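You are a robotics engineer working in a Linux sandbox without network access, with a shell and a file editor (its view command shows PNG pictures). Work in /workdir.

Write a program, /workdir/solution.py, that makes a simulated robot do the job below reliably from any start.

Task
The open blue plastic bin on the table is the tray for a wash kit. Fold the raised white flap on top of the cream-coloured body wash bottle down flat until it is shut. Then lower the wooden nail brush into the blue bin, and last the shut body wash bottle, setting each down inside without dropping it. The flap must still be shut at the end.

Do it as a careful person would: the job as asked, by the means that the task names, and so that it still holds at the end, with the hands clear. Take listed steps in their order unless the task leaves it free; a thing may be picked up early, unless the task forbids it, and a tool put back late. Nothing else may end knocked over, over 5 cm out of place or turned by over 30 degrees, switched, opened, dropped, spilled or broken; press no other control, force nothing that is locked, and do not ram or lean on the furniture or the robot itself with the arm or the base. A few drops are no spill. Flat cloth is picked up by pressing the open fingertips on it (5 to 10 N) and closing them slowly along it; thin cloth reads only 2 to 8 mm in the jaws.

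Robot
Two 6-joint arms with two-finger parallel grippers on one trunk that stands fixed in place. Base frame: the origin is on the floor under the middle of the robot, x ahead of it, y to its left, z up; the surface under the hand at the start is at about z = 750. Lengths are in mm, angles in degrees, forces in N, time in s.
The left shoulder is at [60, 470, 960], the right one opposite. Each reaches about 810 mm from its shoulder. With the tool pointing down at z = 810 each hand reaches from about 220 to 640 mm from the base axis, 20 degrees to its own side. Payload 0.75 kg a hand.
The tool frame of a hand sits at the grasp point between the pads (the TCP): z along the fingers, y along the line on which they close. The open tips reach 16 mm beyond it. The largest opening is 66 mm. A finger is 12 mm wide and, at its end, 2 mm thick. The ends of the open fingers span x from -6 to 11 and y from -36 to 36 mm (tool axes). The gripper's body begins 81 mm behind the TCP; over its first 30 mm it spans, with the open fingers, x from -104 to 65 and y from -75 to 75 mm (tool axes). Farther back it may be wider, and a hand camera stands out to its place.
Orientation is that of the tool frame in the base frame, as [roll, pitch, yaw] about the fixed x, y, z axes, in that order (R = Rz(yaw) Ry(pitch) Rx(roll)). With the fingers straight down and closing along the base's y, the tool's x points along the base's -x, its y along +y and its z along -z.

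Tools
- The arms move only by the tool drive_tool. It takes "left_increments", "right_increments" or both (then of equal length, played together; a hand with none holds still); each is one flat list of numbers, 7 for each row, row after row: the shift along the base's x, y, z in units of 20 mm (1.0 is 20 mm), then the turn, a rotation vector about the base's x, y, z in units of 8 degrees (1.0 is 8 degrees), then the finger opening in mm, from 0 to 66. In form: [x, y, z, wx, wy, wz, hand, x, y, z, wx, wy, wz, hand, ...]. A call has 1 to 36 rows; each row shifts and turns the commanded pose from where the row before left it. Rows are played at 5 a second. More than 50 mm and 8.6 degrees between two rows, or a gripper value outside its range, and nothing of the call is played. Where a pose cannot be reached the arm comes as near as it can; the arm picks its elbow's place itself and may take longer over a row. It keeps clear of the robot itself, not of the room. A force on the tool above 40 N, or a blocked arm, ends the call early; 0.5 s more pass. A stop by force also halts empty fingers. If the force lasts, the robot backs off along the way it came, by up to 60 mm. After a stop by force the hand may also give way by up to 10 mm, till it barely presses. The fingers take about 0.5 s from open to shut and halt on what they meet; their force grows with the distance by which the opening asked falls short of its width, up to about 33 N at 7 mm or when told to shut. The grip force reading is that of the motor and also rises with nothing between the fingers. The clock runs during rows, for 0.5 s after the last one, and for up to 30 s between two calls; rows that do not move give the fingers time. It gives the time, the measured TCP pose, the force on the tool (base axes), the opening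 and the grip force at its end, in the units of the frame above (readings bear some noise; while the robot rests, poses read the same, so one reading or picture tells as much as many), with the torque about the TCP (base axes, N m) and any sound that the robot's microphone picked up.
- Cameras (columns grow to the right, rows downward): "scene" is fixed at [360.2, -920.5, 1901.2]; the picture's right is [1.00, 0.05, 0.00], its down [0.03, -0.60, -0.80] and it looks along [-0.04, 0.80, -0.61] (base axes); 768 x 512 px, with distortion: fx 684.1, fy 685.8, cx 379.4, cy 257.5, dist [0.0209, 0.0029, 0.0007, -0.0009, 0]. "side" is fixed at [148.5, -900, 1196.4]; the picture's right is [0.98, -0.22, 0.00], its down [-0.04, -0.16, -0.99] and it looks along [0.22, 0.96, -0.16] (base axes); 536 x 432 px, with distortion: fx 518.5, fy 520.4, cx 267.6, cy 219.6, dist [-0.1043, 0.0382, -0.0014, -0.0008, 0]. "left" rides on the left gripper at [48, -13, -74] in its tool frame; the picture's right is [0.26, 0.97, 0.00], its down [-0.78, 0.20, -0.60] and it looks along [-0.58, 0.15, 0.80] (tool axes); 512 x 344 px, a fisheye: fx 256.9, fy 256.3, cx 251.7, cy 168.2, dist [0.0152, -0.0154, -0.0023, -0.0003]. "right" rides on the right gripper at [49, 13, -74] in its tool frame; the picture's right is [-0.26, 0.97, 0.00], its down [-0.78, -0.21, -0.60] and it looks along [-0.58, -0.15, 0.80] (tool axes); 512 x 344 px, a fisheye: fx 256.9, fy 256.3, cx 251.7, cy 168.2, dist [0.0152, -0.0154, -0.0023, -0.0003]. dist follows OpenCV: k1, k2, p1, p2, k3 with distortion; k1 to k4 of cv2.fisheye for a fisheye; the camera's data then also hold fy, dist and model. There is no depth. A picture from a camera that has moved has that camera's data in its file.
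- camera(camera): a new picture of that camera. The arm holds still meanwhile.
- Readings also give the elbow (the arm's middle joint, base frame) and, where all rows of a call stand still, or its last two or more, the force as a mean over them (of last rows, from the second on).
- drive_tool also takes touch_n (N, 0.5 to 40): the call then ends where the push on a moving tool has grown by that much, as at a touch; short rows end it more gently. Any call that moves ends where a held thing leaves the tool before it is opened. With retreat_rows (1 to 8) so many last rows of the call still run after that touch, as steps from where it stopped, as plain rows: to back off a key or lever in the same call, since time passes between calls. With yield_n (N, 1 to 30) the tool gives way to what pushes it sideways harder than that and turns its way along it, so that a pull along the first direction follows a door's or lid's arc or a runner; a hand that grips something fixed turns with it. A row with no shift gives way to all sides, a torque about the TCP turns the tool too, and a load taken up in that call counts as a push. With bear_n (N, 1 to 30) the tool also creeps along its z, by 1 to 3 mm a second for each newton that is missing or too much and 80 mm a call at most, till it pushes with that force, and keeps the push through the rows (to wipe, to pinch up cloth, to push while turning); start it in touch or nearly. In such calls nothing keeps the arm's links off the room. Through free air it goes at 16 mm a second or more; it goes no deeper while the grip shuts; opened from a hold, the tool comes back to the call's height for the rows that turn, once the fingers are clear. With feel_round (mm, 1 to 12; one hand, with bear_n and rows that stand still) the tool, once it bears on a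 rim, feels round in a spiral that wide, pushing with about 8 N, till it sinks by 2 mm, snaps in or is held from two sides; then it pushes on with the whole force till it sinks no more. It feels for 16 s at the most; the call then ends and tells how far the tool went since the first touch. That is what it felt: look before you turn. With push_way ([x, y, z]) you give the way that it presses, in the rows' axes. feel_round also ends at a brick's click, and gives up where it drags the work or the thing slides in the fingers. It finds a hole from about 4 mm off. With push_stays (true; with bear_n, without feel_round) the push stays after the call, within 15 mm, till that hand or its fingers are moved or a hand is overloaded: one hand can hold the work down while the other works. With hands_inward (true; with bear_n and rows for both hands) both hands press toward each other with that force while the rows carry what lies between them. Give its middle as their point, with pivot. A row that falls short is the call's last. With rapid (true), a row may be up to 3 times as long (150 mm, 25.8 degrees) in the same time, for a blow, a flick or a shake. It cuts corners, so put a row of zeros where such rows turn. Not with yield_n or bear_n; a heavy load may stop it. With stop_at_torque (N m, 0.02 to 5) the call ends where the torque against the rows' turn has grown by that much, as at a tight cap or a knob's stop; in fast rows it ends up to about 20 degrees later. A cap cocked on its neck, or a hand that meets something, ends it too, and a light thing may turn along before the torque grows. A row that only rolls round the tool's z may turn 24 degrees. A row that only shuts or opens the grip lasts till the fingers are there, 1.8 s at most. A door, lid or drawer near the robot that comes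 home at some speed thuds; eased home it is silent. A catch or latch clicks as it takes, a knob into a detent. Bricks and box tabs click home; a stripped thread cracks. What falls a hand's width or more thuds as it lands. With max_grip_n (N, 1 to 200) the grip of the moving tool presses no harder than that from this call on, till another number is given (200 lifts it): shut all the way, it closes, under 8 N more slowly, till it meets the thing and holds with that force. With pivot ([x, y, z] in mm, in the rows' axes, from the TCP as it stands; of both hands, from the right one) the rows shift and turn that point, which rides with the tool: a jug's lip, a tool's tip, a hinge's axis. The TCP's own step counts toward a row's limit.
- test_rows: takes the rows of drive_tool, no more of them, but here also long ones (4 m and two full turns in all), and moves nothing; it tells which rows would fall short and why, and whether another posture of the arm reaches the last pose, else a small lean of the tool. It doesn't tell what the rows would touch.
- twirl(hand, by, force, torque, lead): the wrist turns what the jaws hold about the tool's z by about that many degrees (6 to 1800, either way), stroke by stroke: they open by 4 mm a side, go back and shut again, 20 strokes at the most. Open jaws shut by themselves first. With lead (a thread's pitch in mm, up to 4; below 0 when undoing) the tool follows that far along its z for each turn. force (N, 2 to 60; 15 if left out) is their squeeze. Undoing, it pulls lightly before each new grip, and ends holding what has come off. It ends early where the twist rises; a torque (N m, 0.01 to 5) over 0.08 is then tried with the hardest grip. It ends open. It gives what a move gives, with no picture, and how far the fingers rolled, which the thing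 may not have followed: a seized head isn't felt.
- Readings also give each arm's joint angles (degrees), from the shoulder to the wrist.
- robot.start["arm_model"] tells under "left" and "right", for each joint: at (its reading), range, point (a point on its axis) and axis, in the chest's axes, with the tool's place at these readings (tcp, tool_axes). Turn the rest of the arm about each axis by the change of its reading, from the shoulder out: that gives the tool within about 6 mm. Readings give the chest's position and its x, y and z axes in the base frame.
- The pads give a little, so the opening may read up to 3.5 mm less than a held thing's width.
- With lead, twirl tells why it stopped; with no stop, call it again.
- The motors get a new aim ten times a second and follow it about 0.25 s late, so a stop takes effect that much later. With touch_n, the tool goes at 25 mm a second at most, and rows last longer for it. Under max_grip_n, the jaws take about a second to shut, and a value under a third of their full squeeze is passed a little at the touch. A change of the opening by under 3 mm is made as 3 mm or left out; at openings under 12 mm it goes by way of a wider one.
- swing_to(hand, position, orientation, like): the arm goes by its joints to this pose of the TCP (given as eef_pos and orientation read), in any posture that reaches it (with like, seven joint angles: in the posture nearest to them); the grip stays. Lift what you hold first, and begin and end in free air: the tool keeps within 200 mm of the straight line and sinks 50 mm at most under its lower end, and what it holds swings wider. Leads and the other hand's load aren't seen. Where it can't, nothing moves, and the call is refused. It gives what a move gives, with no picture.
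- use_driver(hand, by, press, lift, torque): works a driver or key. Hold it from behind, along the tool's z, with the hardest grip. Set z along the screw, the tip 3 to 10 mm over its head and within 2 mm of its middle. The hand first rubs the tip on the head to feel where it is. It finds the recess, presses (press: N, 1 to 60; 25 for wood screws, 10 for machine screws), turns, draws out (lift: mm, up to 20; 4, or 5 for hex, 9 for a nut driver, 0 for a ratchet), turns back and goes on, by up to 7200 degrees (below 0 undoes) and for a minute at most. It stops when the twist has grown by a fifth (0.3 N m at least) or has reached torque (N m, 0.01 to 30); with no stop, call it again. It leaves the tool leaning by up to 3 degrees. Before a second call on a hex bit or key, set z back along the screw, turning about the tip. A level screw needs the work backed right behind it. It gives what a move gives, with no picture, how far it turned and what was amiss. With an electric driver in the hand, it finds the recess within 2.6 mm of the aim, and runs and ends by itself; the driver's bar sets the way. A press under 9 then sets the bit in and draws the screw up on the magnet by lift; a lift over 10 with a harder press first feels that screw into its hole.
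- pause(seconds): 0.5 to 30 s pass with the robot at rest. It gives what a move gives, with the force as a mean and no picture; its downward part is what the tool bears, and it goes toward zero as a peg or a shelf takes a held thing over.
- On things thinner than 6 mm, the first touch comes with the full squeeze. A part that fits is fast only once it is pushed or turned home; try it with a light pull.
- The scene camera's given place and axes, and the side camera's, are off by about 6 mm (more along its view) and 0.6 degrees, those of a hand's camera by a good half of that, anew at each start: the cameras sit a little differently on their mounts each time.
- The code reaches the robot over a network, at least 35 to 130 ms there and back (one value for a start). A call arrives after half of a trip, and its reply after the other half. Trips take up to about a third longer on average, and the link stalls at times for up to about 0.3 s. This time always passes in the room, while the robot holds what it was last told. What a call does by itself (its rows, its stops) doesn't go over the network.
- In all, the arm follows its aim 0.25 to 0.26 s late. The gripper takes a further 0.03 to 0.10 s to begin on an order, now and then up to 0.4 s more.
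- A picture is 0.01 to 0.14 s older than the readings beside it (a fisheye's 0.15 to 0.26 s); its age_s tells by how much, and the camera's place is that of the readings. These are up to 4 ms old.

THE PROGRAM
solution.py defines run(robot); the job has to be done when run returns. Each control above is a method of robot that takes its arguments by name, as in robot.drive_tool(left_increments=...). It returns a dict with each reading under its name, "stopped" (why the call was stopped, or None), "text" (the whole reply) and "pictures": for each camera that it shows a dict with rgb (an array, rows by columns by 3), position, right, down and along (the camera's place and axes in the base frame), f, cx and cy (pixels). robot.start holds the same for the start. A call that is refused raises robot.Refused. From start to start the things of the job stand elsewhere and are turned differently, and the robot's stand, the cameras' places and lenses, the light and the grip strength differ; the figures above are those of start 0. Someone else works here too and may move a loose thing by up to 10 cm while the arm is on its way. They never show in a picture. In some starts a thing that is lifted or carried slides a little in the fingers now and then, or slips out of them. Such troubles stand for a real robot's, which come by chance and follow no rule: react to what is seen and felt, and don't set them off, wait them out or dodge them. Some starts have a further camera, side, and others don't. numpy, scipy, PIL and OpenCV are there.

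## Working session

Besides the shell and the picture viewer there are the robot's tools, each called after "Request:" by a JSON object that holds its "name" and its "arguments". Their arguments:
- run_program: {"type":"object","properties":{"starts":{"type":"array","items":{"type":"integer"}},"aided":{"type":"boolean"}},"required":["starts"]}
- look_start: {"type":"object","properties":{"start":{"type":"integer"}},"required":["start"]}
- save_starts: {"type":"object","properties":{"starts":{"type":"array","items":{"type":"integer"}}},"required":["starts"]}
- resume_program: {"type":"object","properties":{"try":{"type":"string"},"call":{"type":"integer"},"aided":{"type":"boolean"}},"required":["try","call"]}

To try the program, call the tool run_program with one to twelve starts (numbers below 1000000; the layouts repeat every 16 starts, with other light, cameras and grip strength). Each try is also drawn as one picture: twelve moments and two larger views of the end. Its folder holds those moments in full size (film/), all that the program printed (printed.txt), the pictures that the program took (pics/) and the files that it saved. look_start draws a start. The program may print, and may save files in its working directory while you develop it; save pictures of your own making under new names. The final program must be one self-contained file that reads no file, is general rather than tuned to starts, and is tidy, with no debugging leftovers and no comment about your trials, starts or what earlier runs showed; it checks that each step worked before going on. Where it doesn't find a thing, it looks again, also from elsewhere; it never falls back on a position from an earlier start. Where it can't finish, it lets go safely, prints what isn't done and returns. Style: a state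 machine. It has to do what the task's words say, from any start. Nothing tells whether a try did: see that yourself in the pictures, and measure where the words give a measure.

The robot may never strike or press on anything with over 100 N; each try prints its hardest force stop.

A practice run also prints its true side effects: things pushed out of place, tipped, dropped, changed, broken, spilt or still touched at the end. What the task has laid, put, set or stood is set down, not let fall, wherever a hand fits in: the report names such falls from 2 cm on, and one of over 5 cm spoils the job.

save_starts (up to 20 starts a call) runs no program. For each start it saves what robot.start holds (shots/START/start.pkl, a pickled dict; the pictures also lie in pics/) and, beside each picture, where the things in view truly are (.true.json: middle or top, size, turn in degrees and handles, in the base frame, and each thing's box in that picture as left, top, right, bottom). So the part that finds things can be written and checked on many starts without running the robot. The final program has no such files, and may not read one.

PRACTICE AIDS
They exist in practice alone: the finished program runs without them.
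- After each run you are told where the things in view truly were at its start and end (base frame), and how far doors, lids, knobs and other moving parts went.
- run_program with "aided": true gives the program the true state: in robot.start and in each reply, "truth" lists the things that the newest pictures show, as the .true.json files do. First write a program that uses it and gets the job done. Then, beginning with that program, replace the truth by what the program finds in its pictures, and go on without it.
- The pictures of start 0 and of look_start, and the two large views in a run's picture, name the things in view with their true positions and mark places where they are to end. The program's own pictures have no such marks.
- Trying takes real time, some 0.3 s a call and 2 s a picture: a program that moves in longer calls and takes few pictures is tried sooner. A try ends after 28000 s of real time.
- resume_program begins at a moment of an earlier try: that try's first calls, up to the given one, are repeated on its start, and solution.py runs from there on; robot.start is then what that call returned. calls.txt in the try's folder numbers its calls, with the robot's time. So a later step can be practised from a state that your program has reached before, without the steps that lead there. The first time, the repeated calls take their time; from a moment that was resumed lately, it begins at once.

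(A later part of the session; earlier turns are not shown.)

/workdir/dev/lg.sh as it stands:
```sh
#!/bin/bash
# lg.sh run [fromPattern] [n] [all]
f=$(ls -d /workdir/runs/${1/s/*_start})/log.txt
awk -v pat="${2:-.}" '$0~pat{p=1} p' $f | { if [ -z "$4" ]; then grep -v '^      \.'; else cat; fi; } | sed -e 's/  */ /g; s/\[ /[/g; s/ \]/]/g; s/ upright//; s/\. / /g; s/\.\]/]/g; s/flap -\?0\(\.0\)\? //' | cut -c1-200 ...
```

```bash
cd /workdir/dev; ./lg.sh 030s2001 'PICK brush' 40 ; ./lg.sh 030s2009 'SET_DOWN brush call 1' 45 a
```

```text
PICK brush call 44 t 75
 transfer left bin [309.7 437.8 750] 149 [234.5 -7.8 24.3 -14.1] [-1.6 -19.1 180 -0.5 8.4] cost [6.4] [2.6]
 see#8 bin z1049 s0.69 sh0.90 [311.6 420 750] yaw 155 lean [6.1 -0.4 6.3] rise -1.7 err [-15.4 -20] 0.9
 see#9 brush z1010 s1.05 sh0.82 [390.1 126.6 750] yaw 132 lean [5.6 -2.5 6.4] rise -4.5 err [-4.9 -9.4] 1.2
 see#10 brush z1015 s1.06 sh1.00 [389.5 127.5 750] yaw 132 lean [5.6 -2.4 6.4] rise -6.5 err [-5.5 -8.5] 1.3
 see#11 brush z848 s1.03 sh1.00 [392.8 132.7 750] yaw 134 lean [5.7 -2.2 6.4] rise -8.1 err [-2.2 -3.3] 3.2
 see#12 brush z847 s1.03 sh1.00 [392.8 132.1 750] yaw 134 lean [5.6 -2.2 6.4] rise -8.1 err [-2.2 -3.9] 3.1
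 see#13 brush z814 s1.02 sh0.79 [392.3 131.7 750] yaw 134 lean [5.6 -2.2 6.4] rise -7.9 err [-2.7 -4.3] 3.2
 see#14 brush z781 s0.96 sh0.77 [392 131.8 750] yaw 135 lean [5.6 -2.3 6.4] rise -7.3 err [-3 -4.2] 3.6
PLACE brush call 61 t 106
 see#15 bin z1023 s0.59 sh0.42 [316.5 423.4 750] yaw 155 lean [6.1 0.3 6.4] rise -7.2 err [-10.5 -16.6] 1.4
 plan left bin [-1.3 -39.6 4.1 0 6.8] 1.8
SET_DOWN brush call 63 t 111
INSPECT None call 86 t 143
 see#16 bin z1059 s0.83 sh0.86 [308.7 436.6 750] yaw 155 lean [3.5 -5.3 6.4] rise 0.3 err [-18.3 -3.4] 0.8
 see#17 brush z1066 s0.91 sh1.00 [304.1 458.1 754] yaw 153 lean [5.2 -4.2 6.4] rise -4.6 err [-26.9 3.1] -1.2
PICK bottle call 88 t 146
 transfer left bin [308.7 436.6 750] 155 [79.7 0.5 0 0] [3.8 52.9 168.9 0 0] cost [0] [0.1]
 see#18 bottle z1008 s0.91 sh1.00 [283.5 106.7 750] yaw -82 flap 12 lean [5.4 -2 6.4] rise -5.8 err [-12.5 -1.3] 2.6
 see#19 bottle z984 s0.81 sh1.00 [284.3 106.9 750] yaw -86 flap 2 lean [4.6 -1.4 6.4] rise -4.1 err [-11.7 -1.1] -0.7
 see#20 bottle z956 s0.79 sh1.00 [285.9 106.8 750] yaw -85 flap 1 lean [4.6 -0.9 6.4] rise -4.5 err [-10.1 -1.2] -0.3
 see#21 bottle z920 s0.72 sh1.00 [287.8 106.4 750] yaw -85 lean [4.3 -0.3 6.4] rise -3.6 err [-8.2 -1.6] -0.1
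PLACE bottle call 99 t 166
 see#22 bin z1088 s0.59 sh0.44 [307.5 422.4 750] yaw 153 lean [3.2 1.8 6.4] rise -5.2 err [-19.5 -17.6] -1.1
 plan left bin [7.8 52.9 168.8 0 0] 0.1
SET_DOWN bottle call 101 t 169
INSPECT None call 125 t 199
 see#23 bin z1089 s0.90 sh0.97 [308.3 434.5 750] yaw 154 lean [6.3 -0.4 6.4] rise -0.6 err [-18.7 -5.5] 0.4
 see#24 bottle z1093 s0.92 sh1.00 [262 367.6 754] yaw -40 flap 21 lean [4.1 -0.5 6.4] rise -2.9 err [-17 -13.4] -0.1
END 208.1 128 real 259
SET_DOWN brush call 111 t 228
 .112 t230 l n6 d[49.3 -41.4 -59.7] at [623.8 125.5 1015.5] F [-15 8 -3] w 35.1 held [-1.8 -9.5 -22.5] tilt 36 z 961.0 rerr 1.3 s584
 .113 t234 l n14 d[30.2 -18.9 -169.3] at [654 110 848.1] F [-16 10 3] w 35.1 held [-1 -9 -23.1] tilt 35 z 792.0 rerr 0.4 s581
 .114 t235 l n4 d[1.5 -4.6 -0.7] at [655.9 106.2 844.7] F [-30 21 -0] w 35.1 held [-0.9 -8.2 -22.7] tilt 35 z 790.0 rerr 0.5 s585
 .115 t236 l n3 d[4.7 -0.2 -18.7] at [659.4 103.8 828.2] F [-13 8 3] w 35.1 held [-1.4 -7.8 -23.2] tilt 35 z 772.0 rerr 0.7 s586
 .116 t237 l n2 d[0 0 -4] at [659.3 103.6 824] F [-16 10 3] w 35.1 held [-1.3 -8.6 -23] tilt 35 z 768.0 rerr 0.8 s586
 .117 t238 l n2 d[0.1 0.1 -4] at [660.7 102.6 824.1] F [8 -4 5] w 35.1 held [-0.7 -8.6 -23.1] tilt 36 z 768.0 rerr 1.1 s586
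 .118 t239 l n2 d[-0.7 0.6 -4] at [660.4 103.1 820.7] F [7 -5 5] w 35.1 held [-1.4 -8.1 -22.7] tilt 36 z 765.0 rerr 1.3 s585
 .119 t240 l n2 d[-0.5 0.4 -4] at [659.7 103.1 815.8] F [7 -6 3] w 35.1 held [-1.7 -8.1 -22.8] tilt 36 z 760.0 rerr 1.4 s585
 .120 t241 l n2 d[-0.2 0.4 -4] at [658.9 103.8 811.3] F [8 -6 4] w 35.1 held [-0.9 -7.8 -23.3] tilt 36 z 755.0 rerr 1.4 s584
 .121 t242 l n2 d[0.2 0 -4] at [659.2 103.9 808.2] F [6 -3 5] w 35.1 held [-1.2 -7.9 -23.2] tilt 36 z 752.0 rerr 1.4 s584
 .122 t243 l n2 d[0.1 -0.1 -4] at [659.5 103.6 806.2] F [-2 2 7] w 35.1 held [-1.5 -8.6 -23.2] tilt 36 z 751.0 rerr 1.4 s584
 .123 t244 l n2 d[-0.1 0.1 -4] at [660.5 103.8 805.1] F [0 1 7] w 35.1 held [-1.5 -8.8 -22.1] tilt 35 z 751.0 rerr 1.7 s583
 .124 t245 l n2 d[-0.6 0 -4] at [661.2 103.7 802.7] F [11 -7 6] w 35.1 held [-1.2 -8.7 -21.7] tilt 34 z 751.0 rerr 1.8 s583
 .125 t246 l n2 d[-0.9 0 -4] at [661 103.7 800.3] F [10 -5 8] w 35.1 held [-2 -7.7 -21.3] tilt 33 z 751.0 rerr 1.9 s583
 .126 t247 l n2 d[-0.8 0 -4] at [660.8 104 797.2] F [12 -7 8] w 35.1 held [-2.8 -8 -20.2] tilt 32 z 752.0 rerr 2.1 s582
 .127 t248 l n2 d[-0.7 -0.1 -4] at [660.6 104.2 795] F [-1 1 9] w 35.1 held [-2.6 -8.2 -19] tilt 31 z 752.0 rerr 2.0 s582
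 .128 t249 l n2 d[-0.6 -0.2 -4] at [661.5 103.2 794.9] F [12 -8 11] w 35.1 held [-2.5 -7.2 -18.9] tilt 31 z 752.0 rerr 2.5 s582
 .129 t250 l n3 d[0 0 15.6] at [659.8 104 795.5] F [18 -10 2] w 35.1 held [-2.8 -7 -19.5] tilt 31 z 752.0 rerr 2.0 s581
 .130 t251 l n2 d[0 0 0] at [659.7 104.1 795.5] F [23 -14 2] w 35.1 rerr 2.0 s581
 !! moved nail brush [657.0, 97.0, 776.0] -> [650.0, 101.0, 776.0] yaw -140.0 -141.0 tilt 40
 .131 t256 l n2 d[0 0 0] at [655.1 106.8 789.7] F [-14 10 2] w 36.6 rerr 0.8 s581
 !! moved nail brush [650.0, 101.0, 776.0] -> [649.0, 103.0, 776.0] yaw -141.0 -142.0 tilt 45
 .132 t257 l n2 d[0 0 0] at [655.1 106.6 789.6] F [0 -0 3] w 40.3 rerr 1.0 s581
 !! moved nail brush [649.0, 103.0, 776.0] -> [647.0, 104.0, 776.0] yaw -142.0 -143.0 tilt 51
 .133 t258 l n2 d[0 0 0] at [655.4 107 789.6] F [-9 6 2] w 44.4 rerr 1.1 s581
 !! moved nail brush [647.0, 104.0, 776.0] -> [646.0, 104.0, 775.0] yaw -143.0 -143.0 tilt 55
 .134 t259 l n2 d[0 0 0] at [655 105.2 789.3] F [4 -4 2] w 48.5 rerr 0.9 s581
 !! moved nail brush [646.0, 104.0, 775.0] -> [647.0, 103.0, 773.0] yaw -143.0 -148.0 tilt 68
 .135 t260 l n2 d[0 0 0] at [655.6 104.3 790.6] F [14 -10 3] w 55.1 rerr 1.2 s581
 !! moved nail brush [647.0, 103.0, 773.0] -> [647.0, 102.0, 771.0] yaw -148.0 -149.0 tilt 77
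 .136 t265 l n20 d[-35.5 22 256.5] at [624.7 122.7 1022.3] F [23 -17 3] w 55.5 rerr 0.6 s592
 .137 t266 l n2 d[0 0 0] at [623.9 123.4 1022] F [16 -12 -0] w 65.5 rerr 0.8 s592
INSPECT None call 137 t 266
 .138 t267 l n13 d[-169.9 20.2 -3.2] at [618.1 124.6 1028.7] F [-28 18 -12] w 65.5 rerr 78.1 s590 STOP row 3 (left hand): the force on the tool passed its limit at 40 N (the readings
 .139 t272 l n23 d[-162.7 19.4 -2.5] at [462.3 143.2 1013] F [20 -17 5] w 65.5 rerr 2.1 s545
 .140 t273 l n3 d[-6.6 -1.4 15.1] at [454.4 141.2 1028] F [20 -18 8] w 65.5 rerr 0.2 s541
 see#22 bin z1026 s0.66 sh0.97 [619.4 99.7 750] yaw 47 lean [1.9 3 -0.3] rise -2.5 err [-8.6 -12.3] -0.6
 see#23 brush z1026 s0.76 sh1.00 [639.3 93.6 754] yaw -152 lean [1.3 2.3 -0.3] rise -0.1 err [-7.7 -8.4] -2.7
PICK bottle call 141 t 273
 transfer left bin [619.4 99.7 750] 47 [-83.6 34.7 0 0] [6 50.1 -18.9 0 0] cost [2] [1.7]
 .142 t280 l n18 d[-148.7 -90.6 -20.9] at [302.7 54.3 1024.4] F [-14 20 -10] w 65.5 rerr 3.7 s551
 see#24 bottle z1024 s0.91 sh1.00 [252.9 16.5 750] yaw -72 lean [1.6 1.8 -0.3] rise 1.2 err [-1.1 -7.5] 1.0
 .144 t283 l n5 d[-18.5 -14.7 -9.9] at [283.6 39 1014.6] F [-18 21 -8] w 65.5 rerr 0.7 s563
 .145 t285 l n5 d[9.2 -13.9 -47.8] at [294.2 26 971] F [0 2 4] w 65.5 rerr 0.7 s563
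```

Request:
{"name": "run_program", "arguments": {"starts": [2012,2013,2014,2015,2016,2017,2018,2019,2025,2028,2030,2031]}}

```text
start 2012: the program ran to its end; ended at 234 s after 136 calls; force stops 0; side effects: none; picture: runs/031_start2012/film.png
truly, at the start (base frame, mm): body wash bottle flip lid middle [367.0, -113.0, 944.0], turned to 110.0 degrees (shut 0.0, open 150.0); nail brush middle [553.0, -304.0, 767.0], turned 163.0 degrees; bottle bin middle [558.0, -8.0, 812.0], turned 100.0 degrees; body wash bottle middle [349.0, -89.0, 838.0], turned -144.0 degrees; jar lid middle [352.0, -423.0, 779.0], turned -45.0 degrees; travel jar middle [352.0, -423.0, 766.0], turned -45.0 degrees; bottle cap middle [332.0, -587.0, 831.0], turned -130.0 degrees
truly, at the end (base frame, mm): body wash bottle flip lid middle [509.0, -22.0, 934.0], turned to -0.0 degrees (shut 0.0, open 150.0); nail brush middle [570.0, 13.0, 771.0], turned 86.0 degrees; bottle bin middle [556.0, -7.0, 812.0], turned 100.0 degrees; body wash bottle middle [509.0, -22.0, 842.0], turned -75.0 degrees; bottle cap middle [332.0, -587.0, 831.0], turned -130.0 degrees; jar lid middle [352.0, -423.0, 779.0], turned -45.0 degrees; travel jar middle [352.0, -423.0, 766.0], turned -45.0 degrees; medium travel bottle middle [332.0, -587.0, 793.0], turned -130.0 degrees; bottle cap middle [392.0, -654.0, 831.0], turned -140.0 degrees; medium travel bottle middle [392.0, -654.0, 793.0], turned -140.0 degrees
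truly, parts that move: body wash bottle flip lid turns from 0 (shut) to 150 (open) degrees: 110 at the start, -0 to 110 on the way, -0 at the end; white spray button slides from 0 (shut) to 5 (open) mm: -0 at the start, -0 to -0 on the way, -0 at the end
The flap is shut, and brush and bottle are in the bin.

start 2013: the program ran to its end; ended at 186 s after 117 calls; force stops 0; side effects: none; picture: runs/031_start2013/film.png
truly, at the start (base frame, mm): body wash bottle flip lid middle [250.0, 79.0, 944.0], turned to 110.0 degrees (shut 0.0, open 150.0); nail brush middle [326.0, 21.0, 767.0], turned -160.0 degrees; bottle bin middle [405.0, 305.0, 812.0], turned -31.0 degrees; body wash bottle middle [225.0, 62.0, 838.0], turned -56.0 degrees; kitchen scale tare button middle [504.0, -515.0, 769.0], slid to -0.0 (shut 0.0, open 2.0); bottle cap middle [550.0, -280.0, 831.0], turned -85.0 degrees; kitchen scale middle [590.0, -460.0, 759.0], turned -90.0 degrees; medium travel bottle middle [550.0, -280.0, 793.0], turned -85.0 degrees; bottle cap middle [640.0, -285.0, 831.0], turned -95.0 degrees; medium travel bottle middle [640.0, -285.0, 793.0], turned -95.0 degrees; jar lid middle [435.0, -150.0, 779.0], turned 0.0 degrees; mixing cup middle [735.0, -395.0, 800.0], turned 0.0 degrees; travel jar middle [435.0, -150.0, 766.0], turned 0.0 degrees
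truly, at the end (base frame, mm): body wash bottle flip lid middle [430.0, 345.0, 934.0], turned to -0.0 degrees (shut 0.0, open 150.0); nail brush middle [392.0, 270.0, 771.0], turned 149.0 degrees; bottle bin middle [405.0, 305.0, 812.0], turned -31.0 degrees; body wash bottle middle [430.0, 346.0, 842.0], turned -6.0 degrees; bottle cap middle [550.0, -280.0, 831.0], turned -85.0 degrees; kitchen scale tare button middle [504.0, -515.0, 769.0], slid to -0.0 (shut 0.0, open 2.0); medium travel bottle middle [550.0, -280.0, 793.0], turned -85.0 degrees; jar lid middle [435.0, -150.0, 779.0], turned 0.0 degrees
truly, parts that move: body wash bottle flip lid turns from 0 (shut) to 150 (open) degrees: 110 at the start, -0 to 110 on the way, -0 at the end; kitchen scale tare button slides from 0 (shut) to 2 (open) mm: -0 at the start, -0 to -0 on the way, -0 at the end; white spray button slides from 0 (shut) to 5 (open) mm: -0 at the start, -0 to -0 on the way, -0 at the end; blue spray button slides from 0 (shut) to 5 (open) mm: -0 at the start, -0 to -0 on the way, -0 at the end; soap pump slides from 0 (shut) to 11 (open) mm: -0 at the start, -0 to -0 on the way, -0 at the end; pump swivel turns from 0 (shut) to 360 (open) degrees: 0 at the start, 0 to 0 on the way, 0 at the end
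The flap is shut, and brush and bottle are in the bin.

start 2014: the program ran to its end; ended at 207 s after 121 calls; force stops 0; side effects: none; picture: runs/031_start2014/film.png
truly, at the start (base frame, mm): body wash bottle flip lid middle [276.0, 140.0, 944.0], turned to 110.0 degrees (shut 0.0, open 150.0); nail brush middle [524.0, -30.0, 767.0], turned -3.0 degrees; bottle bin middle [329.0, 328.0, 812.0], turned 103.0 degrees; body wash bottle middle [306.0, 141.0, 838.0], turned 91.0 degrees; kitchen scale tare button middle [504.0, -515.0, 769.0], slid to -0.0 (shut 0.0, open 2.0); bottle cap middle [550.0, -280.0, 831.0], turned -85.0 degrees; kitchen scale middle [590.0, -460.0, 759.0], turned -90.0 degrees; medium travel bottle middle [550.0, -280.0, 793.0], turned -85.0 degrees; bottle cap middle [640.0, -285.0, 831.0], turned -95.0 degrees; medium travel bottle middle [640.0, -285.0, 793.0], turned -95.0 degrees; jar lid middle [477.0, -150.0, 779.0], turned 0.0 degrees; mixing cup middle [735.0, -395.0, 800.0], turned 0.0 degrees; travel jar middle [477.0, -150.0, 766.0], turned 0.0 degrees
truly, at the end (base frame, mm): body wash bottle flip lid middle [293.0, 322.0, 934.0], turned to -0.0 degrees (shut 0.0, open 150.0); nail brush middle [379.0, 325.0, 771.0], turned -50.0 degrees; bottle bin middle [329.0, 328.0, 812.0], turned 103.0 degrees; body wash bottle middle [293.0, 322.0, 842.0], turned 109.0 degrees; bottle cap middle [550.0, -280.0, 831.0], turned -85.0 degrees; kitchen scale tare button middle [504.0, -515.0, 769.0], slid to -0.0 (shut 0.0, open 2.0); medium travel bottle middle [550.0, -280.0, 793.0], turned -85.0 degrees
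truly, parts that move: body wash bottle flip lid turns from 0 (shut) to 150 (open) degrees: 110 at the start, -0 to 110 on the way, -0 at the end; kitchen scale tare button slides from 0 (shut) to 2 (open) mm: -0 at the start, -0 to -0 on the way, -0 at the end; white spray button slides from 0 (shut) to 5 (open) mm: -0 at the start, -0 to -0 on the way, -0 at the end
The flap is shut, and brush and bottle are in the bin.

start 2015: the program ran to its end; ended at 189 s after 119 calls; force stops 0; side effects: none; picture: runs/031_start2015/film.png
truly, at the start (base frame, mm): body wash bottle flip lid middle [273.0, 226.0, 944.0], turned to 110.0 degrees (shut 0.0, open 150.0); nail brush middle [570.0, 41.0, 767.0], turned -90.0 degrees; bottle bin middle [530.0, 438.0, 812.0], turned 83.0 degrees; body wash bottle middle [293.0, 248.0, 838.0], turned 138.0 degrees; kitchen scale tare button middle [554.0, -515.0, 769.0], slid to -0.0 (shut 0.0, open 2.0); bottle cap middle [600.0, -280.0, 831.0], turned -85.0 degrees; kitchen scale middle [640.0, -460.0, 759.0], turned -90.0 degrees; medium travel bottle middle [600.0, -280.0, 793.0], turned -85.0 degrees; bottle cap middle [690.0, -285.0, 831.0], turned -95.0 degrees; medium travel bottle middle [690.0, -285.0, 793.0], turned -95.0 degrees; white spray button middle [699.0, 496.0, 859.0], slid to -0.0 (shut 0.0, open 5.0); spray hood middle [699.0, 496.0, 856.0], turned -25.0 degrees
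truly, at the end (base frame, mm): body wash bottle flip lid middle [482.0, 466.0, 934.0], turned to -0.0 degrees (shut 0.0, open 150.0); nail brush middle [550.0, 433.0, 771.0], turned -98.0 degrees; bottle bin middle [530.0, 438.0, 812.0], turned 83.0 degrees; body wash bottle middle [482.0, 466.0, 842.0], turned 171.0 degrees; bottle cap middle [600.0, -280.0, 831.0], turned -85.0 degrees
truly, parts that move: body wash bottle flip lid turns from 0 (shut) to 150 (open) degrees: 110 at the start, -0 to 110 on the way, -0 at the end; kitchen scale tare button slides from 0 (shut) to 2 (open) mm: -0 at the start, -0 to -0 on the way, -0 at the end; white spray button slides from 0 (shut) to 5 (open) mm: -0 at the start, -0 to -0 on the way, -0 at the end; blue spray button slides from 0 (shut) to 5 (open) mm: -0 at the start, -0 to -0 on the way, -0 at the end; soap pump slides from 0 (shut) to 11 (open) mm: -0 at the start, -0 to -0 on the way, -0 at the end; pump swivel turns from 0 (shut) to 360 (open) degrees: 0 at the start, 0 to 0 on the way, 0 at the end
The flap is shut, and brush and bottle are in the bin.

start 2016: the program ran to its end; ended at 184 s after 116 calls; force stops 0; side effects: none; picture: runs/031_start2016/film.png
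truly, at the start (base frame, mm): body wash bottle flip lid middle [301.0, 154.0, 944.0], turned to 110.0 degrees (shut 0.0, open 150.0); nail brush middle [583.0, 261.0, 767.0], turned 105.0 degrees; bottle bin middle [318.0, 361.0, 812.0], turned 88.0 degrees; body wash bottle middle [297.0, 124.0, 838.0], turned -7.0 degrees; kitchen scale tare button middle [504.0, -515.0, 769.0], slid to -0.0 (shut 0.0, open 2.0); bottle cap middle [550.0, -280.0, 831.0], turned -85.0 degrees; kitchen scale middle [590.0, -460.0, 759.0], turned -90.0 degrees; medium travel bottle middle [550.0, -280.0, 793.0], turned -85.0 degrees; bottle cap middle [640.0, -285.0, 831.0], turned -95.0 degrees; medium travel bottle middle [640.0, -285.0, 793.0], turned -95.0 degrees; mixing cup middle [735.0, -395.0, 800.0], turned 0.0 degrees
truly, at the end (base frame, mm): body wash bottle flip lid middle [274.0, 359.0, 934.0], turned to -0.0 degrees (shut 0.0, open 150.0); nail brush middle [355.0, 361.0, 771.0], turned -81.0 degrees; bottle bin middle [318.0, 361.0, 812.0], turned 88.0 degrees; body wash bottle middle [274.0, 360.0, 842.0], turned 22.0 degrees; bottle cap middle [550.0, -280.0, 831.0], turned -85.0 degrees; kitchen scale tare button middle [504.0, -515.0, 769.0], slid to -0.0 (shut 0.0, open 2.0); medium travel bottle middle [550.0, -280.0, 793.0], turned -85.0 degrees
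truly, parts that move: body wash bottle flip lid turns from 0 (shut) to 150 (open) degrees: 110 at the start, -0 to 110 on the way, -0 at the end; kitchen scale tare button slides from 0 (shut) to 2 (open) mm: -0 at the start, -0 to -0 on the way, -0 at the end; white spray button slides from 0 (shut) to 5 (open) mm: -0 at the start, -0 to -0 on the way, -0 at the end; blue spray button slides from 0 (shut) to 5 (open) mm: -0 at the start, -0 to -0 on the way, -0 at the end; soap pump slides from 0 (shut) to 11 (open) mm: -0 at the start, -0 to -0 on the way, -0 at the end; pump swivel turns from 0 (shut) to 360 (open) degrees: 0 at the start, 0 to 0 on the way, 0 at the end
The flap is shut, and brush and bottle are in the bin.

start 2017: the program ran to its end; ended at 197 s after 119 calls; force stops 0; side effects: none; picture: runs/031_start2017/film.png
truly, at the start (base frame, mm): body wash bottle flip lid middle [326.0, 111.0, 944.0], turned to 110.0 degrees (shut 0.0, open 150.0); nail brush middle [395.0, 136.0, 767.0], turned 131.0 degrees; bottle bin middle [327.0, 440.0, 812.0], turned 154.0 degrees; body wash bottle middle [296.0, 108.0, 838.0], turned -85.0 degrees; kitchen scale tare button middle [504.0, -465.0, 769.0], slid to -0.0 (shut 0.0, open 2.0); kitchen scale middle [590.0, -410.0, 759.0], turned -90.0 degrees; bottle cap middle [550.0, -230.0, 831.0], turned -85.0 degrees; medium travel bottle middle [550.0, -230.0, 793.0], turned -85.0 degrees; bottle cap middle [640.0, -235.0, 831.0], turned -95.0 degrees; medium travel bottle middle [640.0, -235.0, 793.0], turned -95.0 degrees; mixing cup middle [735.0, -345.0, 800.0], turned 0.0 degrees
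truly, at the end (base frame, mm): body wash bottle flip lid middle [287.0, 392.0, 934.0], turned to -0.0 degrees (shut 0.0, open 150.0); nail brush middle [340.0, 464.0, 771.0], turned 153.0 degrees; bottle bin middle [327.0, 440.0, 812.0], turned 154.0 degrees; body wash bottle middle [287.0, 392.0, 842.0], turned -49.0 degrees; kitchen scale tare button middle [504.0, -465.0, 769.0], slid to -0.0 (shut 0.0, open 2.0); bottle cap middle [550.0, -230.0, 831.0], turned -85.0 degrees
truly, parts that move: body wash bottle flip lid turns from 0 (shut) to 150 (open) degrees: 110 at the start, -0 to 110 on the way, -0 at the end; kitchen scale tare button slides from 0 (shut) to 2 (open) mm: -0 at the start, -0 to -0 on the way, -0 at the end; white spray button slides from 0 (shut) to 5 (open) mm: -0 at the start, -0 to -0 on the way, -0 at the end; blue spray button slides from 0 (shut) to 5 (open) mm: -0 at the start, -0 to -0 on the way, -0 at the end
The flap is shut, and brush and bottle are in the bin.

start 2018: the program ran to its end; ended at 415 s after 230 calls; force stops 0; side effects: none; picture: runs/031_start2018/film.png
truly, at the start (base frame, mm): body wash bottle flip lid middle [314.0, -249.0, 944.0], turned to 110.0 degrees (shut 0.0, open 150.0); nail brush middle [503.0, -44.0, 767.0], turned -96.0 degrees; bottle bin middle [575.0, 157.0, 812.0], turned -19.0 degrees; body wash bottle middle [320.0, -220.0, 838.0], turned 168.0 degrees; bottle cap middle [550.0, -280.0, 831.0], turned -85.0 degrees; medium travel bottle middle [550.0, -280.0, 793.0], turned -85.0 degrees; jar lid middle [540.0, -333.0, 779.0], turned 0.0 degrees; travel jar middle [540.0, -333.0, 766.0], turned 0.0 degrees; bottle cap middle [640.0, -285.0,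 831.0], turned -95.0 degrees; medium travel bottle middle [640.0, -285.0, 793.0], turned -95.0 degrees
truly, at the end (base frame, mm): body wash bottle flip lid middle [592.0, 192.0, 934.0], turned to -0.0 degrees (shut 0.0, open 150.0); nail brush middle [578.0, 144.0, 771.0], turned -17.0 degrees; bottle bin middle [575.0, 157.0, 812.0], turned -19.0 degrees; body wash bottle middle [592.0, 192.0, 842.0], turned 167.0 degrees; bottle cap middle [550.0, -280.0, 831.0], turned -85.0 degrees; kitchen scale tare button middle [504.0, -515.0, 769.0], slid to -0.0 (shut 0.0, open 2.0); jar lid middle [540.0, -333.0, 779.0], turned 0.0 degrees
truly, parts that move: body wash bottle flip lid turns from 0 (shut) to 150 (open) degrees: 110 at the start, -0 to 110 on the way, -0 at the end; kitchen scale tare button slides from 0 (shut) to 2 (open) mm: -0 at the start, -0 to -0 on the way, -0 at the end; white spray button slides from 0 (shut) to 5 (open) mm: -0 at the start, -0 to -0 on the way, -0 at the end; blue spray button slides from 0 (shut) to 5 (open) mm: -0 at the start, -0 to -0 on the way, -0 at the end; soap pump slides from 0 (shut) to 11 (open) mm: -0 at the start, -0 to -0 on the way, -0 at the end; pump swivel turns from 0 (shut) to 360 (open) degrees: 0 at the start, 0 to 0 on the way, 0 at the end
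pick: the brush is not as it was
pick: the brush is not as it was
The flap is shut, and brush and bottle are in the bin.

start 2019: the program ran to its end; ended at 193 s after 119 calls; force stops 0; side effects: none; picture: runs/031_start2019/film.png
truly, at the start (base frame, mm): body wash bottle flip lid middle [357.0, 91.0, 944.0], turned to 110.0 degrees (shut 0.0, open 150.0); nail brush middle [520.0, 76.0, 767.0], turned 172.0 degrees; bottle bin middle [462.0, 305.0, 812.0], turned 172.0 degrees; body wash bottle middle [378.0, 70.0, 838.0], turned 45.0 degrees; white spray button middle [599.0, 496.0, 859.0], slid to -0.0 (shut 0.0, open 5.0); spray hood middle [599.0, 496.0, 856.0], turned -25.0 degrees; spray top middle [599.0, 496.0, 803.0], turned -25.0 degrees; jar lid middle [490.0, -93.0, 779.0], turned 0.0 degrees; blue spray button middle [661.0, 486.0, 874.0], slid to -0.0 (shut 0.0, open 5.0); travel jar middle [490.0, -93.0, 766.0], turned 0.0 degrees; spray top middle [661.0, 486.0, 811.0], turned 20.0 degrees; slim spray bottle middle [599.0, 496.0, 795.0], turned -25.0 degrees; bottle cap middle [500.0, -280.0, 831.0], turned -85.0 degrees; tall spray bottle middle [661.0, 486.0, 803.0], turned 20.0 degrees; soap pump middle [762.0, 501.0, 913.0], slid to -0.0 (shut 0.0, open 11.0); pump swivel middle [758.0, 501.0, 893.0], turned to 0.0 degrees (shut 0.0, open 360.0)
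truly, at the end (base frame, mm): body wash bottle flip lid middle [469.0, 257.0, 934.0], turned to -0.0 degrees (shut 0.0, open 150.0); nail brush middle [471.0, 352.0, 771.0], turned -163.0 degrees; bottle bin middle [462.0, 305.0, 812.0], turned 173.0 degrees; body wash bottle middle [468.0, 257.0, 842.0], turned 69.0 degrees; bottle cap middle [500.0, -280.0, 831.0], turned -85.0 degrees; kitchen scale tare button middle [454.0, -515.0, 769.0], slid to -0.0 (shut 0.0, open 2.0); medium travel bottle middle [500.0, -280.0, 793.0], turned -85.0 degrees; white spray button middle [599.0, 496.0, 859.0], slid to -0.0 (shut 0.0, open 5.0); spray hood middle [599.0, 496.0, 856.0], turned -25.0 degrees; bottle cap middle [590.0, -285.0, 831.0], turned -95.0 degrees; spray top middle [599.0, 496.0, 803.0], turned -25.0 degrees
truly, parts that move: body wash bottle flip lid turns from 0 (shut) to 150 (open) degrees: 110 at the start, -0 to 110 on the way, -0 at the end; white spray button slides from 0 (shut) to 5 (open) mm: -0 at the start, -0 to -0 on the way, -0 at the end; blue spray button slides from 0 (shut) to 5 (open) mm: -0 at the start, -0 to -0 on the way, -0 at the end; soap pump slides from 0 (shut) to 11 (open) mm: -0 at the start, -0 to -0 on the way, -0 at the end; pump swivel turns from 0 (shut) to 360 (open) degrees: 0 at the start, 0 to 0 on the way, 0 at the end; kitchen scale tare button slides from 0 (shut) to 2 (open) mm: -0 at the start, -0 to -0 on the way, -0 at the end
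The flap is shut, and brush and bottle are in the bin.

start 2025: the program ran to its end; ended at 406 s after 216 calls; force stops 0; side effects: none; picture: runs/031_start2025/film.png
truly, at the start (base frame, mm): body wash bottle flip lid middle [282.0, 32.0, 944.0], turned to 110.0 degrees (shut 0.0, open 150.0); nail brush middle [379.0, -293.0, 767.0], turned -5.0 degrees; bottle bin middle [629.0, 111.0, 812.0], turned 48.0 degrees; body wash bottle middle [254.0, 23.0, 838.0], turned -73.0 degrees; dosing cup middle [470.0, -513.0, 774.0], turned -115.0 degrees; jar lid middle [270.0, -423.0, 779.0], turned -45.0 degrees; sponge middle [333.0, -544.0, 766.0]; bottle cap middle [287.0, -502.0, 768.0], turned 91.0 degrees; bottle cap middle [216.0, -619.0, 831.0], turned -140.0 degrees; travel jar middle [270.0, -423.0, 766.0], turned -45.0 degrees; medium travel bottle middle [248.0, -502.0, 768.0], turned 91.0 degrees; medium travel bottle middle [216.0, -619.0, 793.0], turned -140.0 degrees; funnel middle [301.0, -682.0, 787.0], turned 65.0 degrees; khaki cloth middle [546.0, -722.0, 764.0], its own corners [[354.0, -718.0, 753.0], [455.0, -931.0, 753.0], [745.0, -737.0, 753.0], [651.0, -527.0, 753.0]], 52% lying open
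truly, at the end (base frame, mm): body wash bottle flip lid middle [586.0, 142.0, 934.0], turned to -0.0 degrees (shut 0.0, open 150.0); nail brush middle [642.0, 92.0, 771.0], turned -102.0 degrees; bottle bin middle [625.0, 112.0, 812.0], turned 48.0 degrees; body wash bottle middle [586.0, 142.0, 842.0], turned -93.0 degrees; jar lid middle [270.0, -423.0, 779.0], turned -45.0 degrees; bottle cap middle [216.0, -619.0, 831.0], turned -140.0 degrees; travel jar middle [270.0, -423.0, 766.0], turned -45.0 degrees; bottle cap middle [287.0, -502.0, 768.0], turned 91.0 degrees; medium travel bottle middle [248.0, -502.0, 768.0], turned 91.0 degrees; sponge middle [333.0, -544.0, 766.0]; medium travel bottle middle [216.0, -619.0, 793.0], turned -140.0 degrees; dosing cup middle [470.0, -513.0, 774.0], turned -115.0 degrees
truly, parts that move: body wash bottle flip lid turns from 0 (shut) to 150 (open) degrees: 110 at the start, 0 to 110 on the way, -0 at the end; white spray button slides from 0 (shut) to 5 (open) mm: -0 at the start, -0 to -0 on the way, -0 at the end; blue spray button slides from 0 (shut) to 5 (open) mm: -0 at the start, -0 to -0 on the way, -0 at the end
pick: the brush has moved
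The flap is shut, and brush and bottle are in the bin.

start 2028: the program ran to its end; ended at 217 s after 129 calls; force stops 0; side effects: none; picture: runs/031_start2028/film.png
truly, at the start (base frame, mm): body wash bottle flip lid middle [367.0, -113.0, 944.0], turned to 110.0 degrees (shut 0.0, open 150.0); nail brush middle [553.0, -304.0, 767.0], turned 163.0 degrees; bottle bin middle [558.0, -8.0, 812.0], turned 100.0 degrees; body wash bottle middle [349.0, -89.0, 838.0], turned -144.0 degrees; jar lid middle [352.0, -423.0, 779.0], turned -45.0 degrees; travel jar middle [352.0, -423.0, 766.0], turned -45.0 degrees; bottle cap middle [332.0, -587.0, 831.0], turned -130.0 degrees
truly, at the end (base frame, mm): body wash bottle flip lid middle [496.0, -34.0, 934.0], turned to -0.0 degrees (shut 0.0, open 150.0); nail brush middle [571.0, 15.0, 771.0], turned -106.0 degrees; bottle bin middle [558.0, -8.0, 812.0], turned 100.0 degrees; body wash bottle middle [496.0, -34.0, 842.0], turned -74.0 degrees; bottle cap middle [332.0, -587.0, 831.0], turned -130.0 degrees; jar lid middle [352.0, -423.0, 779.0], turned -45.0 degrees; travel jar middle [352.0, -423.0, 766.0], turned -45.0 degrees; medium travel bottle middle [332.0, -587.0, 793.0], turned -130.0 degrees; bottle cap middle [392.0, -654.0, 831.0], turned -140.0 degrees; medium travel bottle middle [392.0, -654.0, 793.0], turned -140.0 degrees
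truly, parts that move: body wash bottle flip lid turns from 0 (shut) to 150 (open) degrees: 110 at the start, -0 to 110 on the way, -0 at the end; white spray button slides from 0 (shut) to 5 (open) mm: -0 at the start, -0 to -0 on the way, -0 at the end
The flap is shut, and brush and bottle are in the bin.

start 2030: the program ran to its end; ended at 264 s after 162 calls; force stops 0; side effects: none; picture: runs/031_start2030/film.png
truly, at the start (base frame, mm): body wash bottle flip lid middle [276.0, 140.0, 944.0], turned to 110.0 degrees (shut 0.0, open 150.0); nail brush middle [524.0, -30.0, 767.0], turned -3.0 degrees; bottle bin middle [329.0, 328.0, 812.0], turned 103.0 degrees; body wash bottle middle [306.0, 141.0, 838.0], turned 91.0 degrees; kitchen scale tare button middle [504.0, -515.0, 769.0], slid to -0.0 (shut 0.0, open 2.0); bottle cap middle [550.0, -280.0, 831.0], turned -85.0 degrees; kitchen scale middle [590.0, -460.0, 759.0], turned -90.0 degrees; medium travel bottle middle [550.0, -280.0, 793.0], turned -85.0 degrees; bottle cap middle [640.0, -285.0, 831.0], turned -95.0 degrees; medium travel bottle middle [640.0, -285.0, 793.0], turned -95.0 degrees; white spray button middle [649.0, 496.0, 859.0], slid to -0.0 (shut 0.0, open 5.0); spray hood middle [649.0, 496.0, 856.0], turned -25.0 degrees; spray top middle [649.0, 496.0, 803.0], turned -25.0 degrees; jar lid middle [477.0, -150.0, 779.0], turned 0.0 degrees; mixing cup middle [735.0, -395.0, 800.0], turned 0.0 degrees; travel jar middle [477.0, -150.0, 766.0], turned 0.0 degrees
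truly, at the end (base frame, mm): body wash bottle flip lid middle [288.0, 305.0, 934.0], turned to -0.0 degrees (shut 0.0, open 150.0); nail brush middle [360.0, 335.0, 771.0], turned 103.0 degrees; bottle bin middle [329.0, 328.0, 812.0], turned 103.0 degrees; body wash bottle middle [287.0, 305.0, 842.0], turned 108.0 degrees; bottle cap middle [550.0, -280.0, 831.0], turned -85.0 degrees; kitchen scale tare button middle [504.0, -515.0, 769.0], slid to -0.0 (shut 0.0, open 2.0)
truly, parts that move: body wash bottle flip lid turns from 0 (shut) to 150 (open) degrees: 110 at the start, -0 to 110 on the way, -0 at the end; kitchen scale tare button slides from 0 (shut) to 2 (open) mm: -0 at the start, -0 to -0 on the way, -0 at the end; white spray button slides from 0 (shut) to 5 (open) mm: -0 at the start, -0 to -0 on the way, -0 at the end; blue spray button slides from 0 (shut) to 5 (open) mm: -0 at the start, -0 to -0 on the way, -0 at the end
The flap is shut, and brush and bottle are in the bin.

start 2031: the program ran to its end; ended at 218 s after 137 calls; force stops 0; side effects: none; picture: runs/031_start2031/film.png
truly, at the start (base frame, mm): body wash bottle flip lid middle [273.0, 226.0, 944.0], turned to 110.0 degrees (shut 0.0, open 150.0); nail brush middle [570.0, 41.0, 767.0], turned -90.0 degrees; bottle bin middle [530.0, 438.0, 812.0], turned 83.0 degrees; body wash bottle middle [293.0, 248.0, 838.0], turned 138.0 degrees; kitchen scale tare button middle [554.0, -515.0, 769.0], slid to -0.0 (shut 0.0, open 2.0); bottle cap middle [600.0, -280.0, 831.0], turned -85.0 degrees; kitchen scale middle [640.0, -460.0, 759.0], turned -90.0 degrees; medium travel bottle middle [600.0, -280.0, 793.0], turned -85.0 degrees;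 bottle cap middle [690.0, -285.0, 831.0], turned -95.0 degrees; medium travel bottle middle [690.0, -285.0, 793.0], turned -95.0 degrees
truly, at the end (base frame, mm): body wash bottle flip lid middle [474.0, 423.0, 934.0], turned to -0.0 degrees (shut 0.0, open 150.0); nail brush middle [549.0, 433.0, 771.0], turned -96.0 degrees; bottle bin middle [530.0, 438.0, 812.0], turned 83.0 degrees; body wash bottle middle [474.0, 422.0, 842.0], turned 173.0 degrees; bottle cap middle [600.0, -280.0, 831.0], turned -85.0 degrees
truly, parts that move: body wash bottle flip lid turns from 0 (shut) to 150 (open) degrees: 110 at the start, -0 to 110 on the way, -0 at the end; kitchen scale tare button slides from 0 (shut) to 2 (open) mm: -0 at the start, -0 to -0 on the way, -0 at the end; white spray button slides from 0 (shut) to 5 (open) mm: -0 at the start, -0 to -0 on the way, -0 at the end; blue spray button slides from 0 (shut) to 5 (open) mm: -0 at the start, -0 to -0 on the way, -0 at the end; soap pump slides from 0 (shut) to 11 (open) mm: -0 at the start, -0 to -0 on the way, -0 at the end; pump swivel turns from 0 (shut) to 360 (open) degrees: 0 at the start, 0 to 0 on the way, 0 at the end
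The flap is shut, and brush and bottle are in the bin.
```

```bash
cd /workdir; for r in runs/029_* runs/031_*; do cmp -s solution.py $r/solution.py || echo DIFFERS $r; done; grep -c 'pick:' runs/029_*/printed.txt runs/031_*/printed.txt | grep -v ':0'; python3 - <<'EOF'
import glob
from PIL import Image, ImageDraw
for tag in ('029','031'):
    runs=sorted(glob.glob(f'runs/{tag}_*'))
    m=Image.new('RGB',(4*400,3*269))
    for k,r in enumerate(runs):
        f=sorted(p for p in glob.glob(r+'/pics/*.png') if 'left' in p or 'right' in p)[-1]
        im=Image.open(f).convert('RGB').resize((400,269),Image.LANCZOS)
        ImageDraw.Draw(im).text((4,4),r.split('start')[1],fill=(255,255,0))
        m.paste(im,(k%4*400,k//4*269))
    m.save(f'pics/end_{tag}.png')
EOF
ls pics/end_*
```

```text
runs/029_start2002/printed.txt:1
runs/029_start2003/printed.txt:1
runs/029_start2005/printed.txt:2
runs/029_start2006/printed.txt:1
runs/031_start2018/printed.txt:2
runs/031_start2025/printed.txt:1
pics/end_029.png
pics/end_031.png
```

View /workdir/pics/end_029.png

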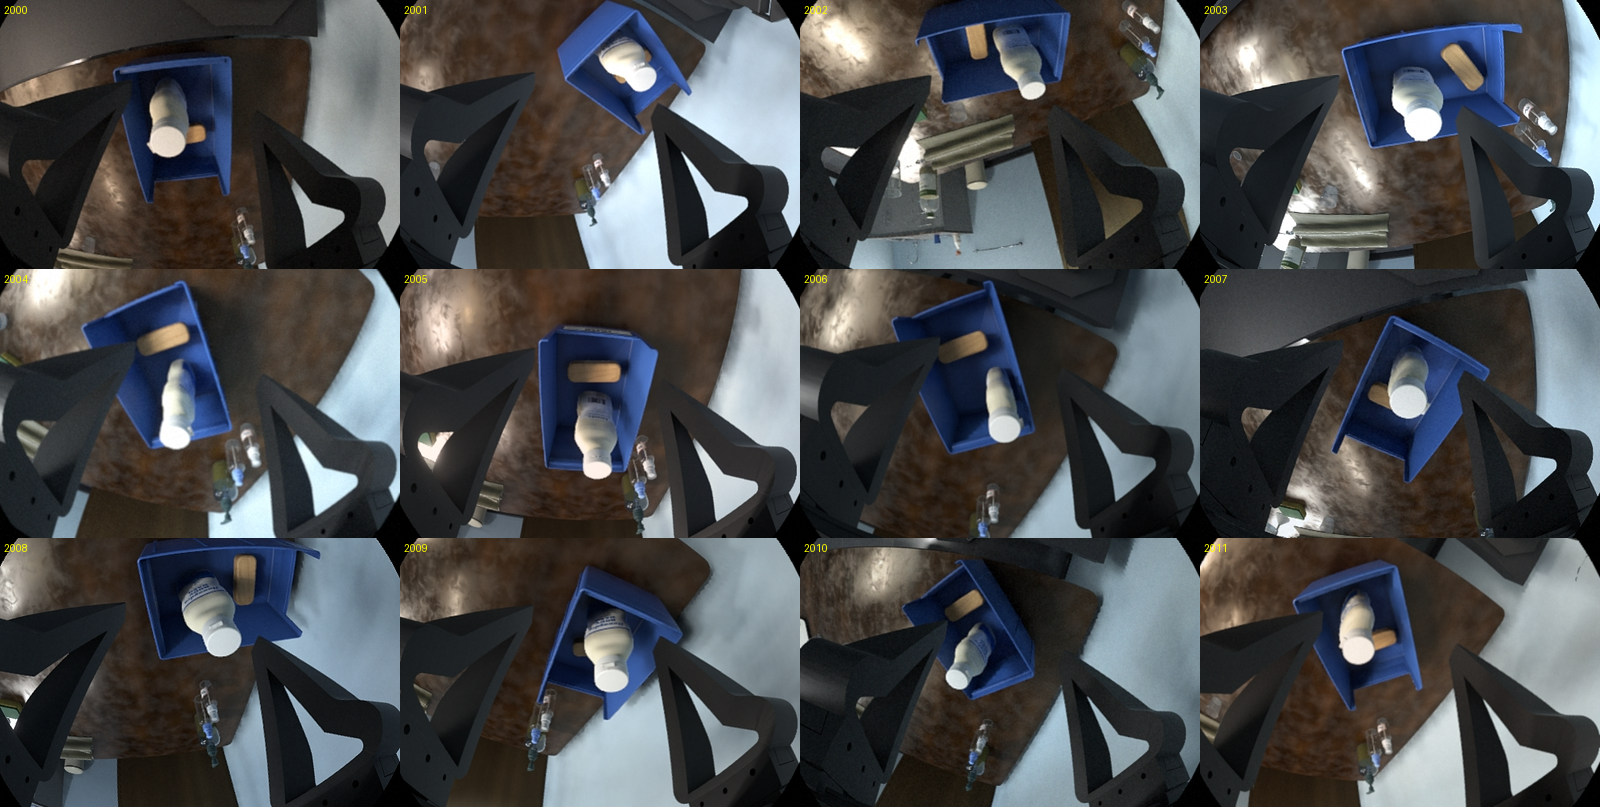

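View /workdir/pics/end_031.png

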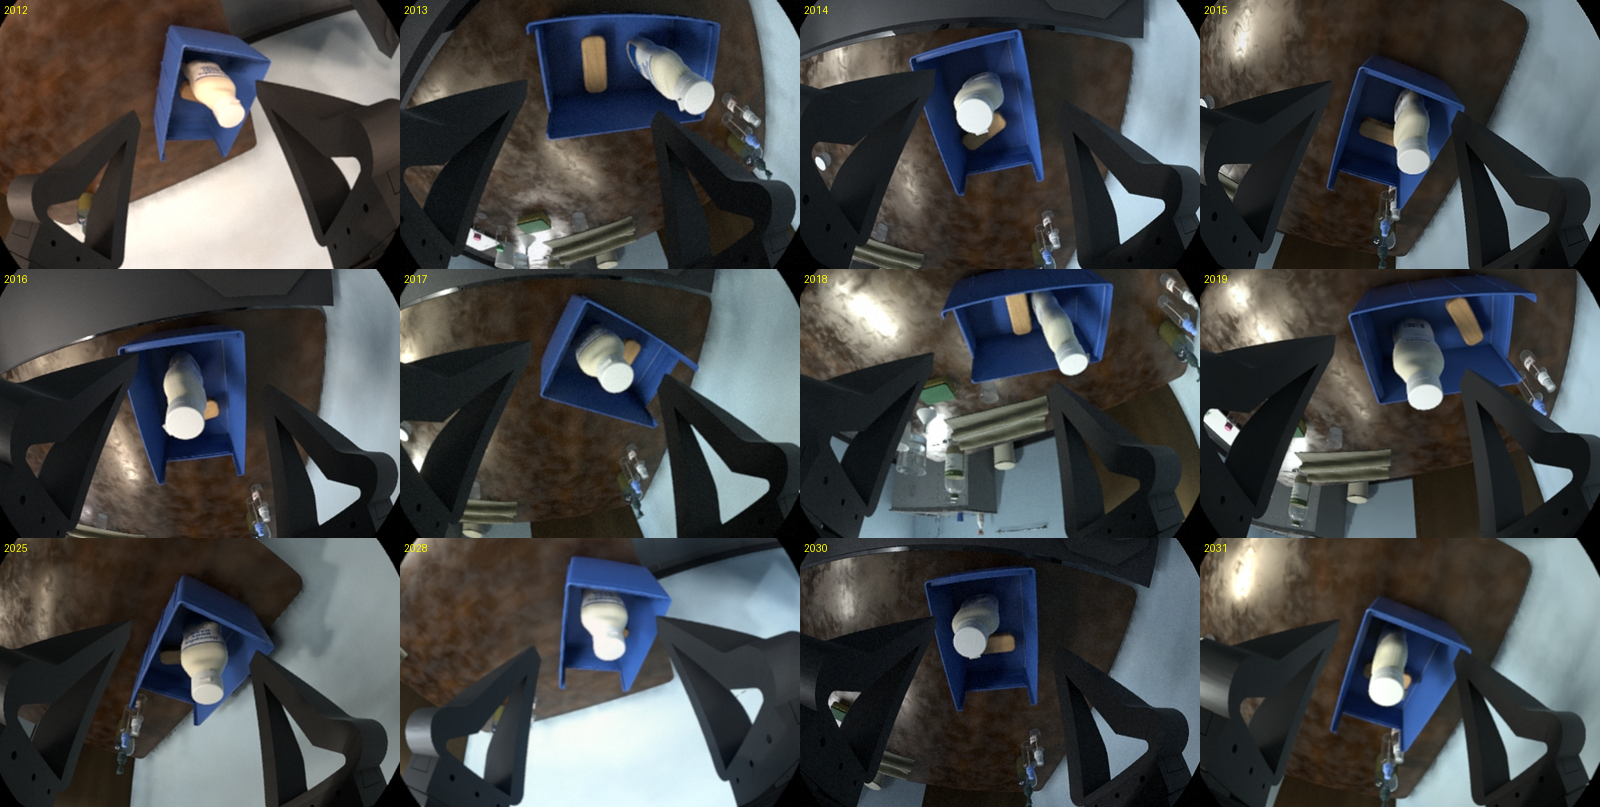

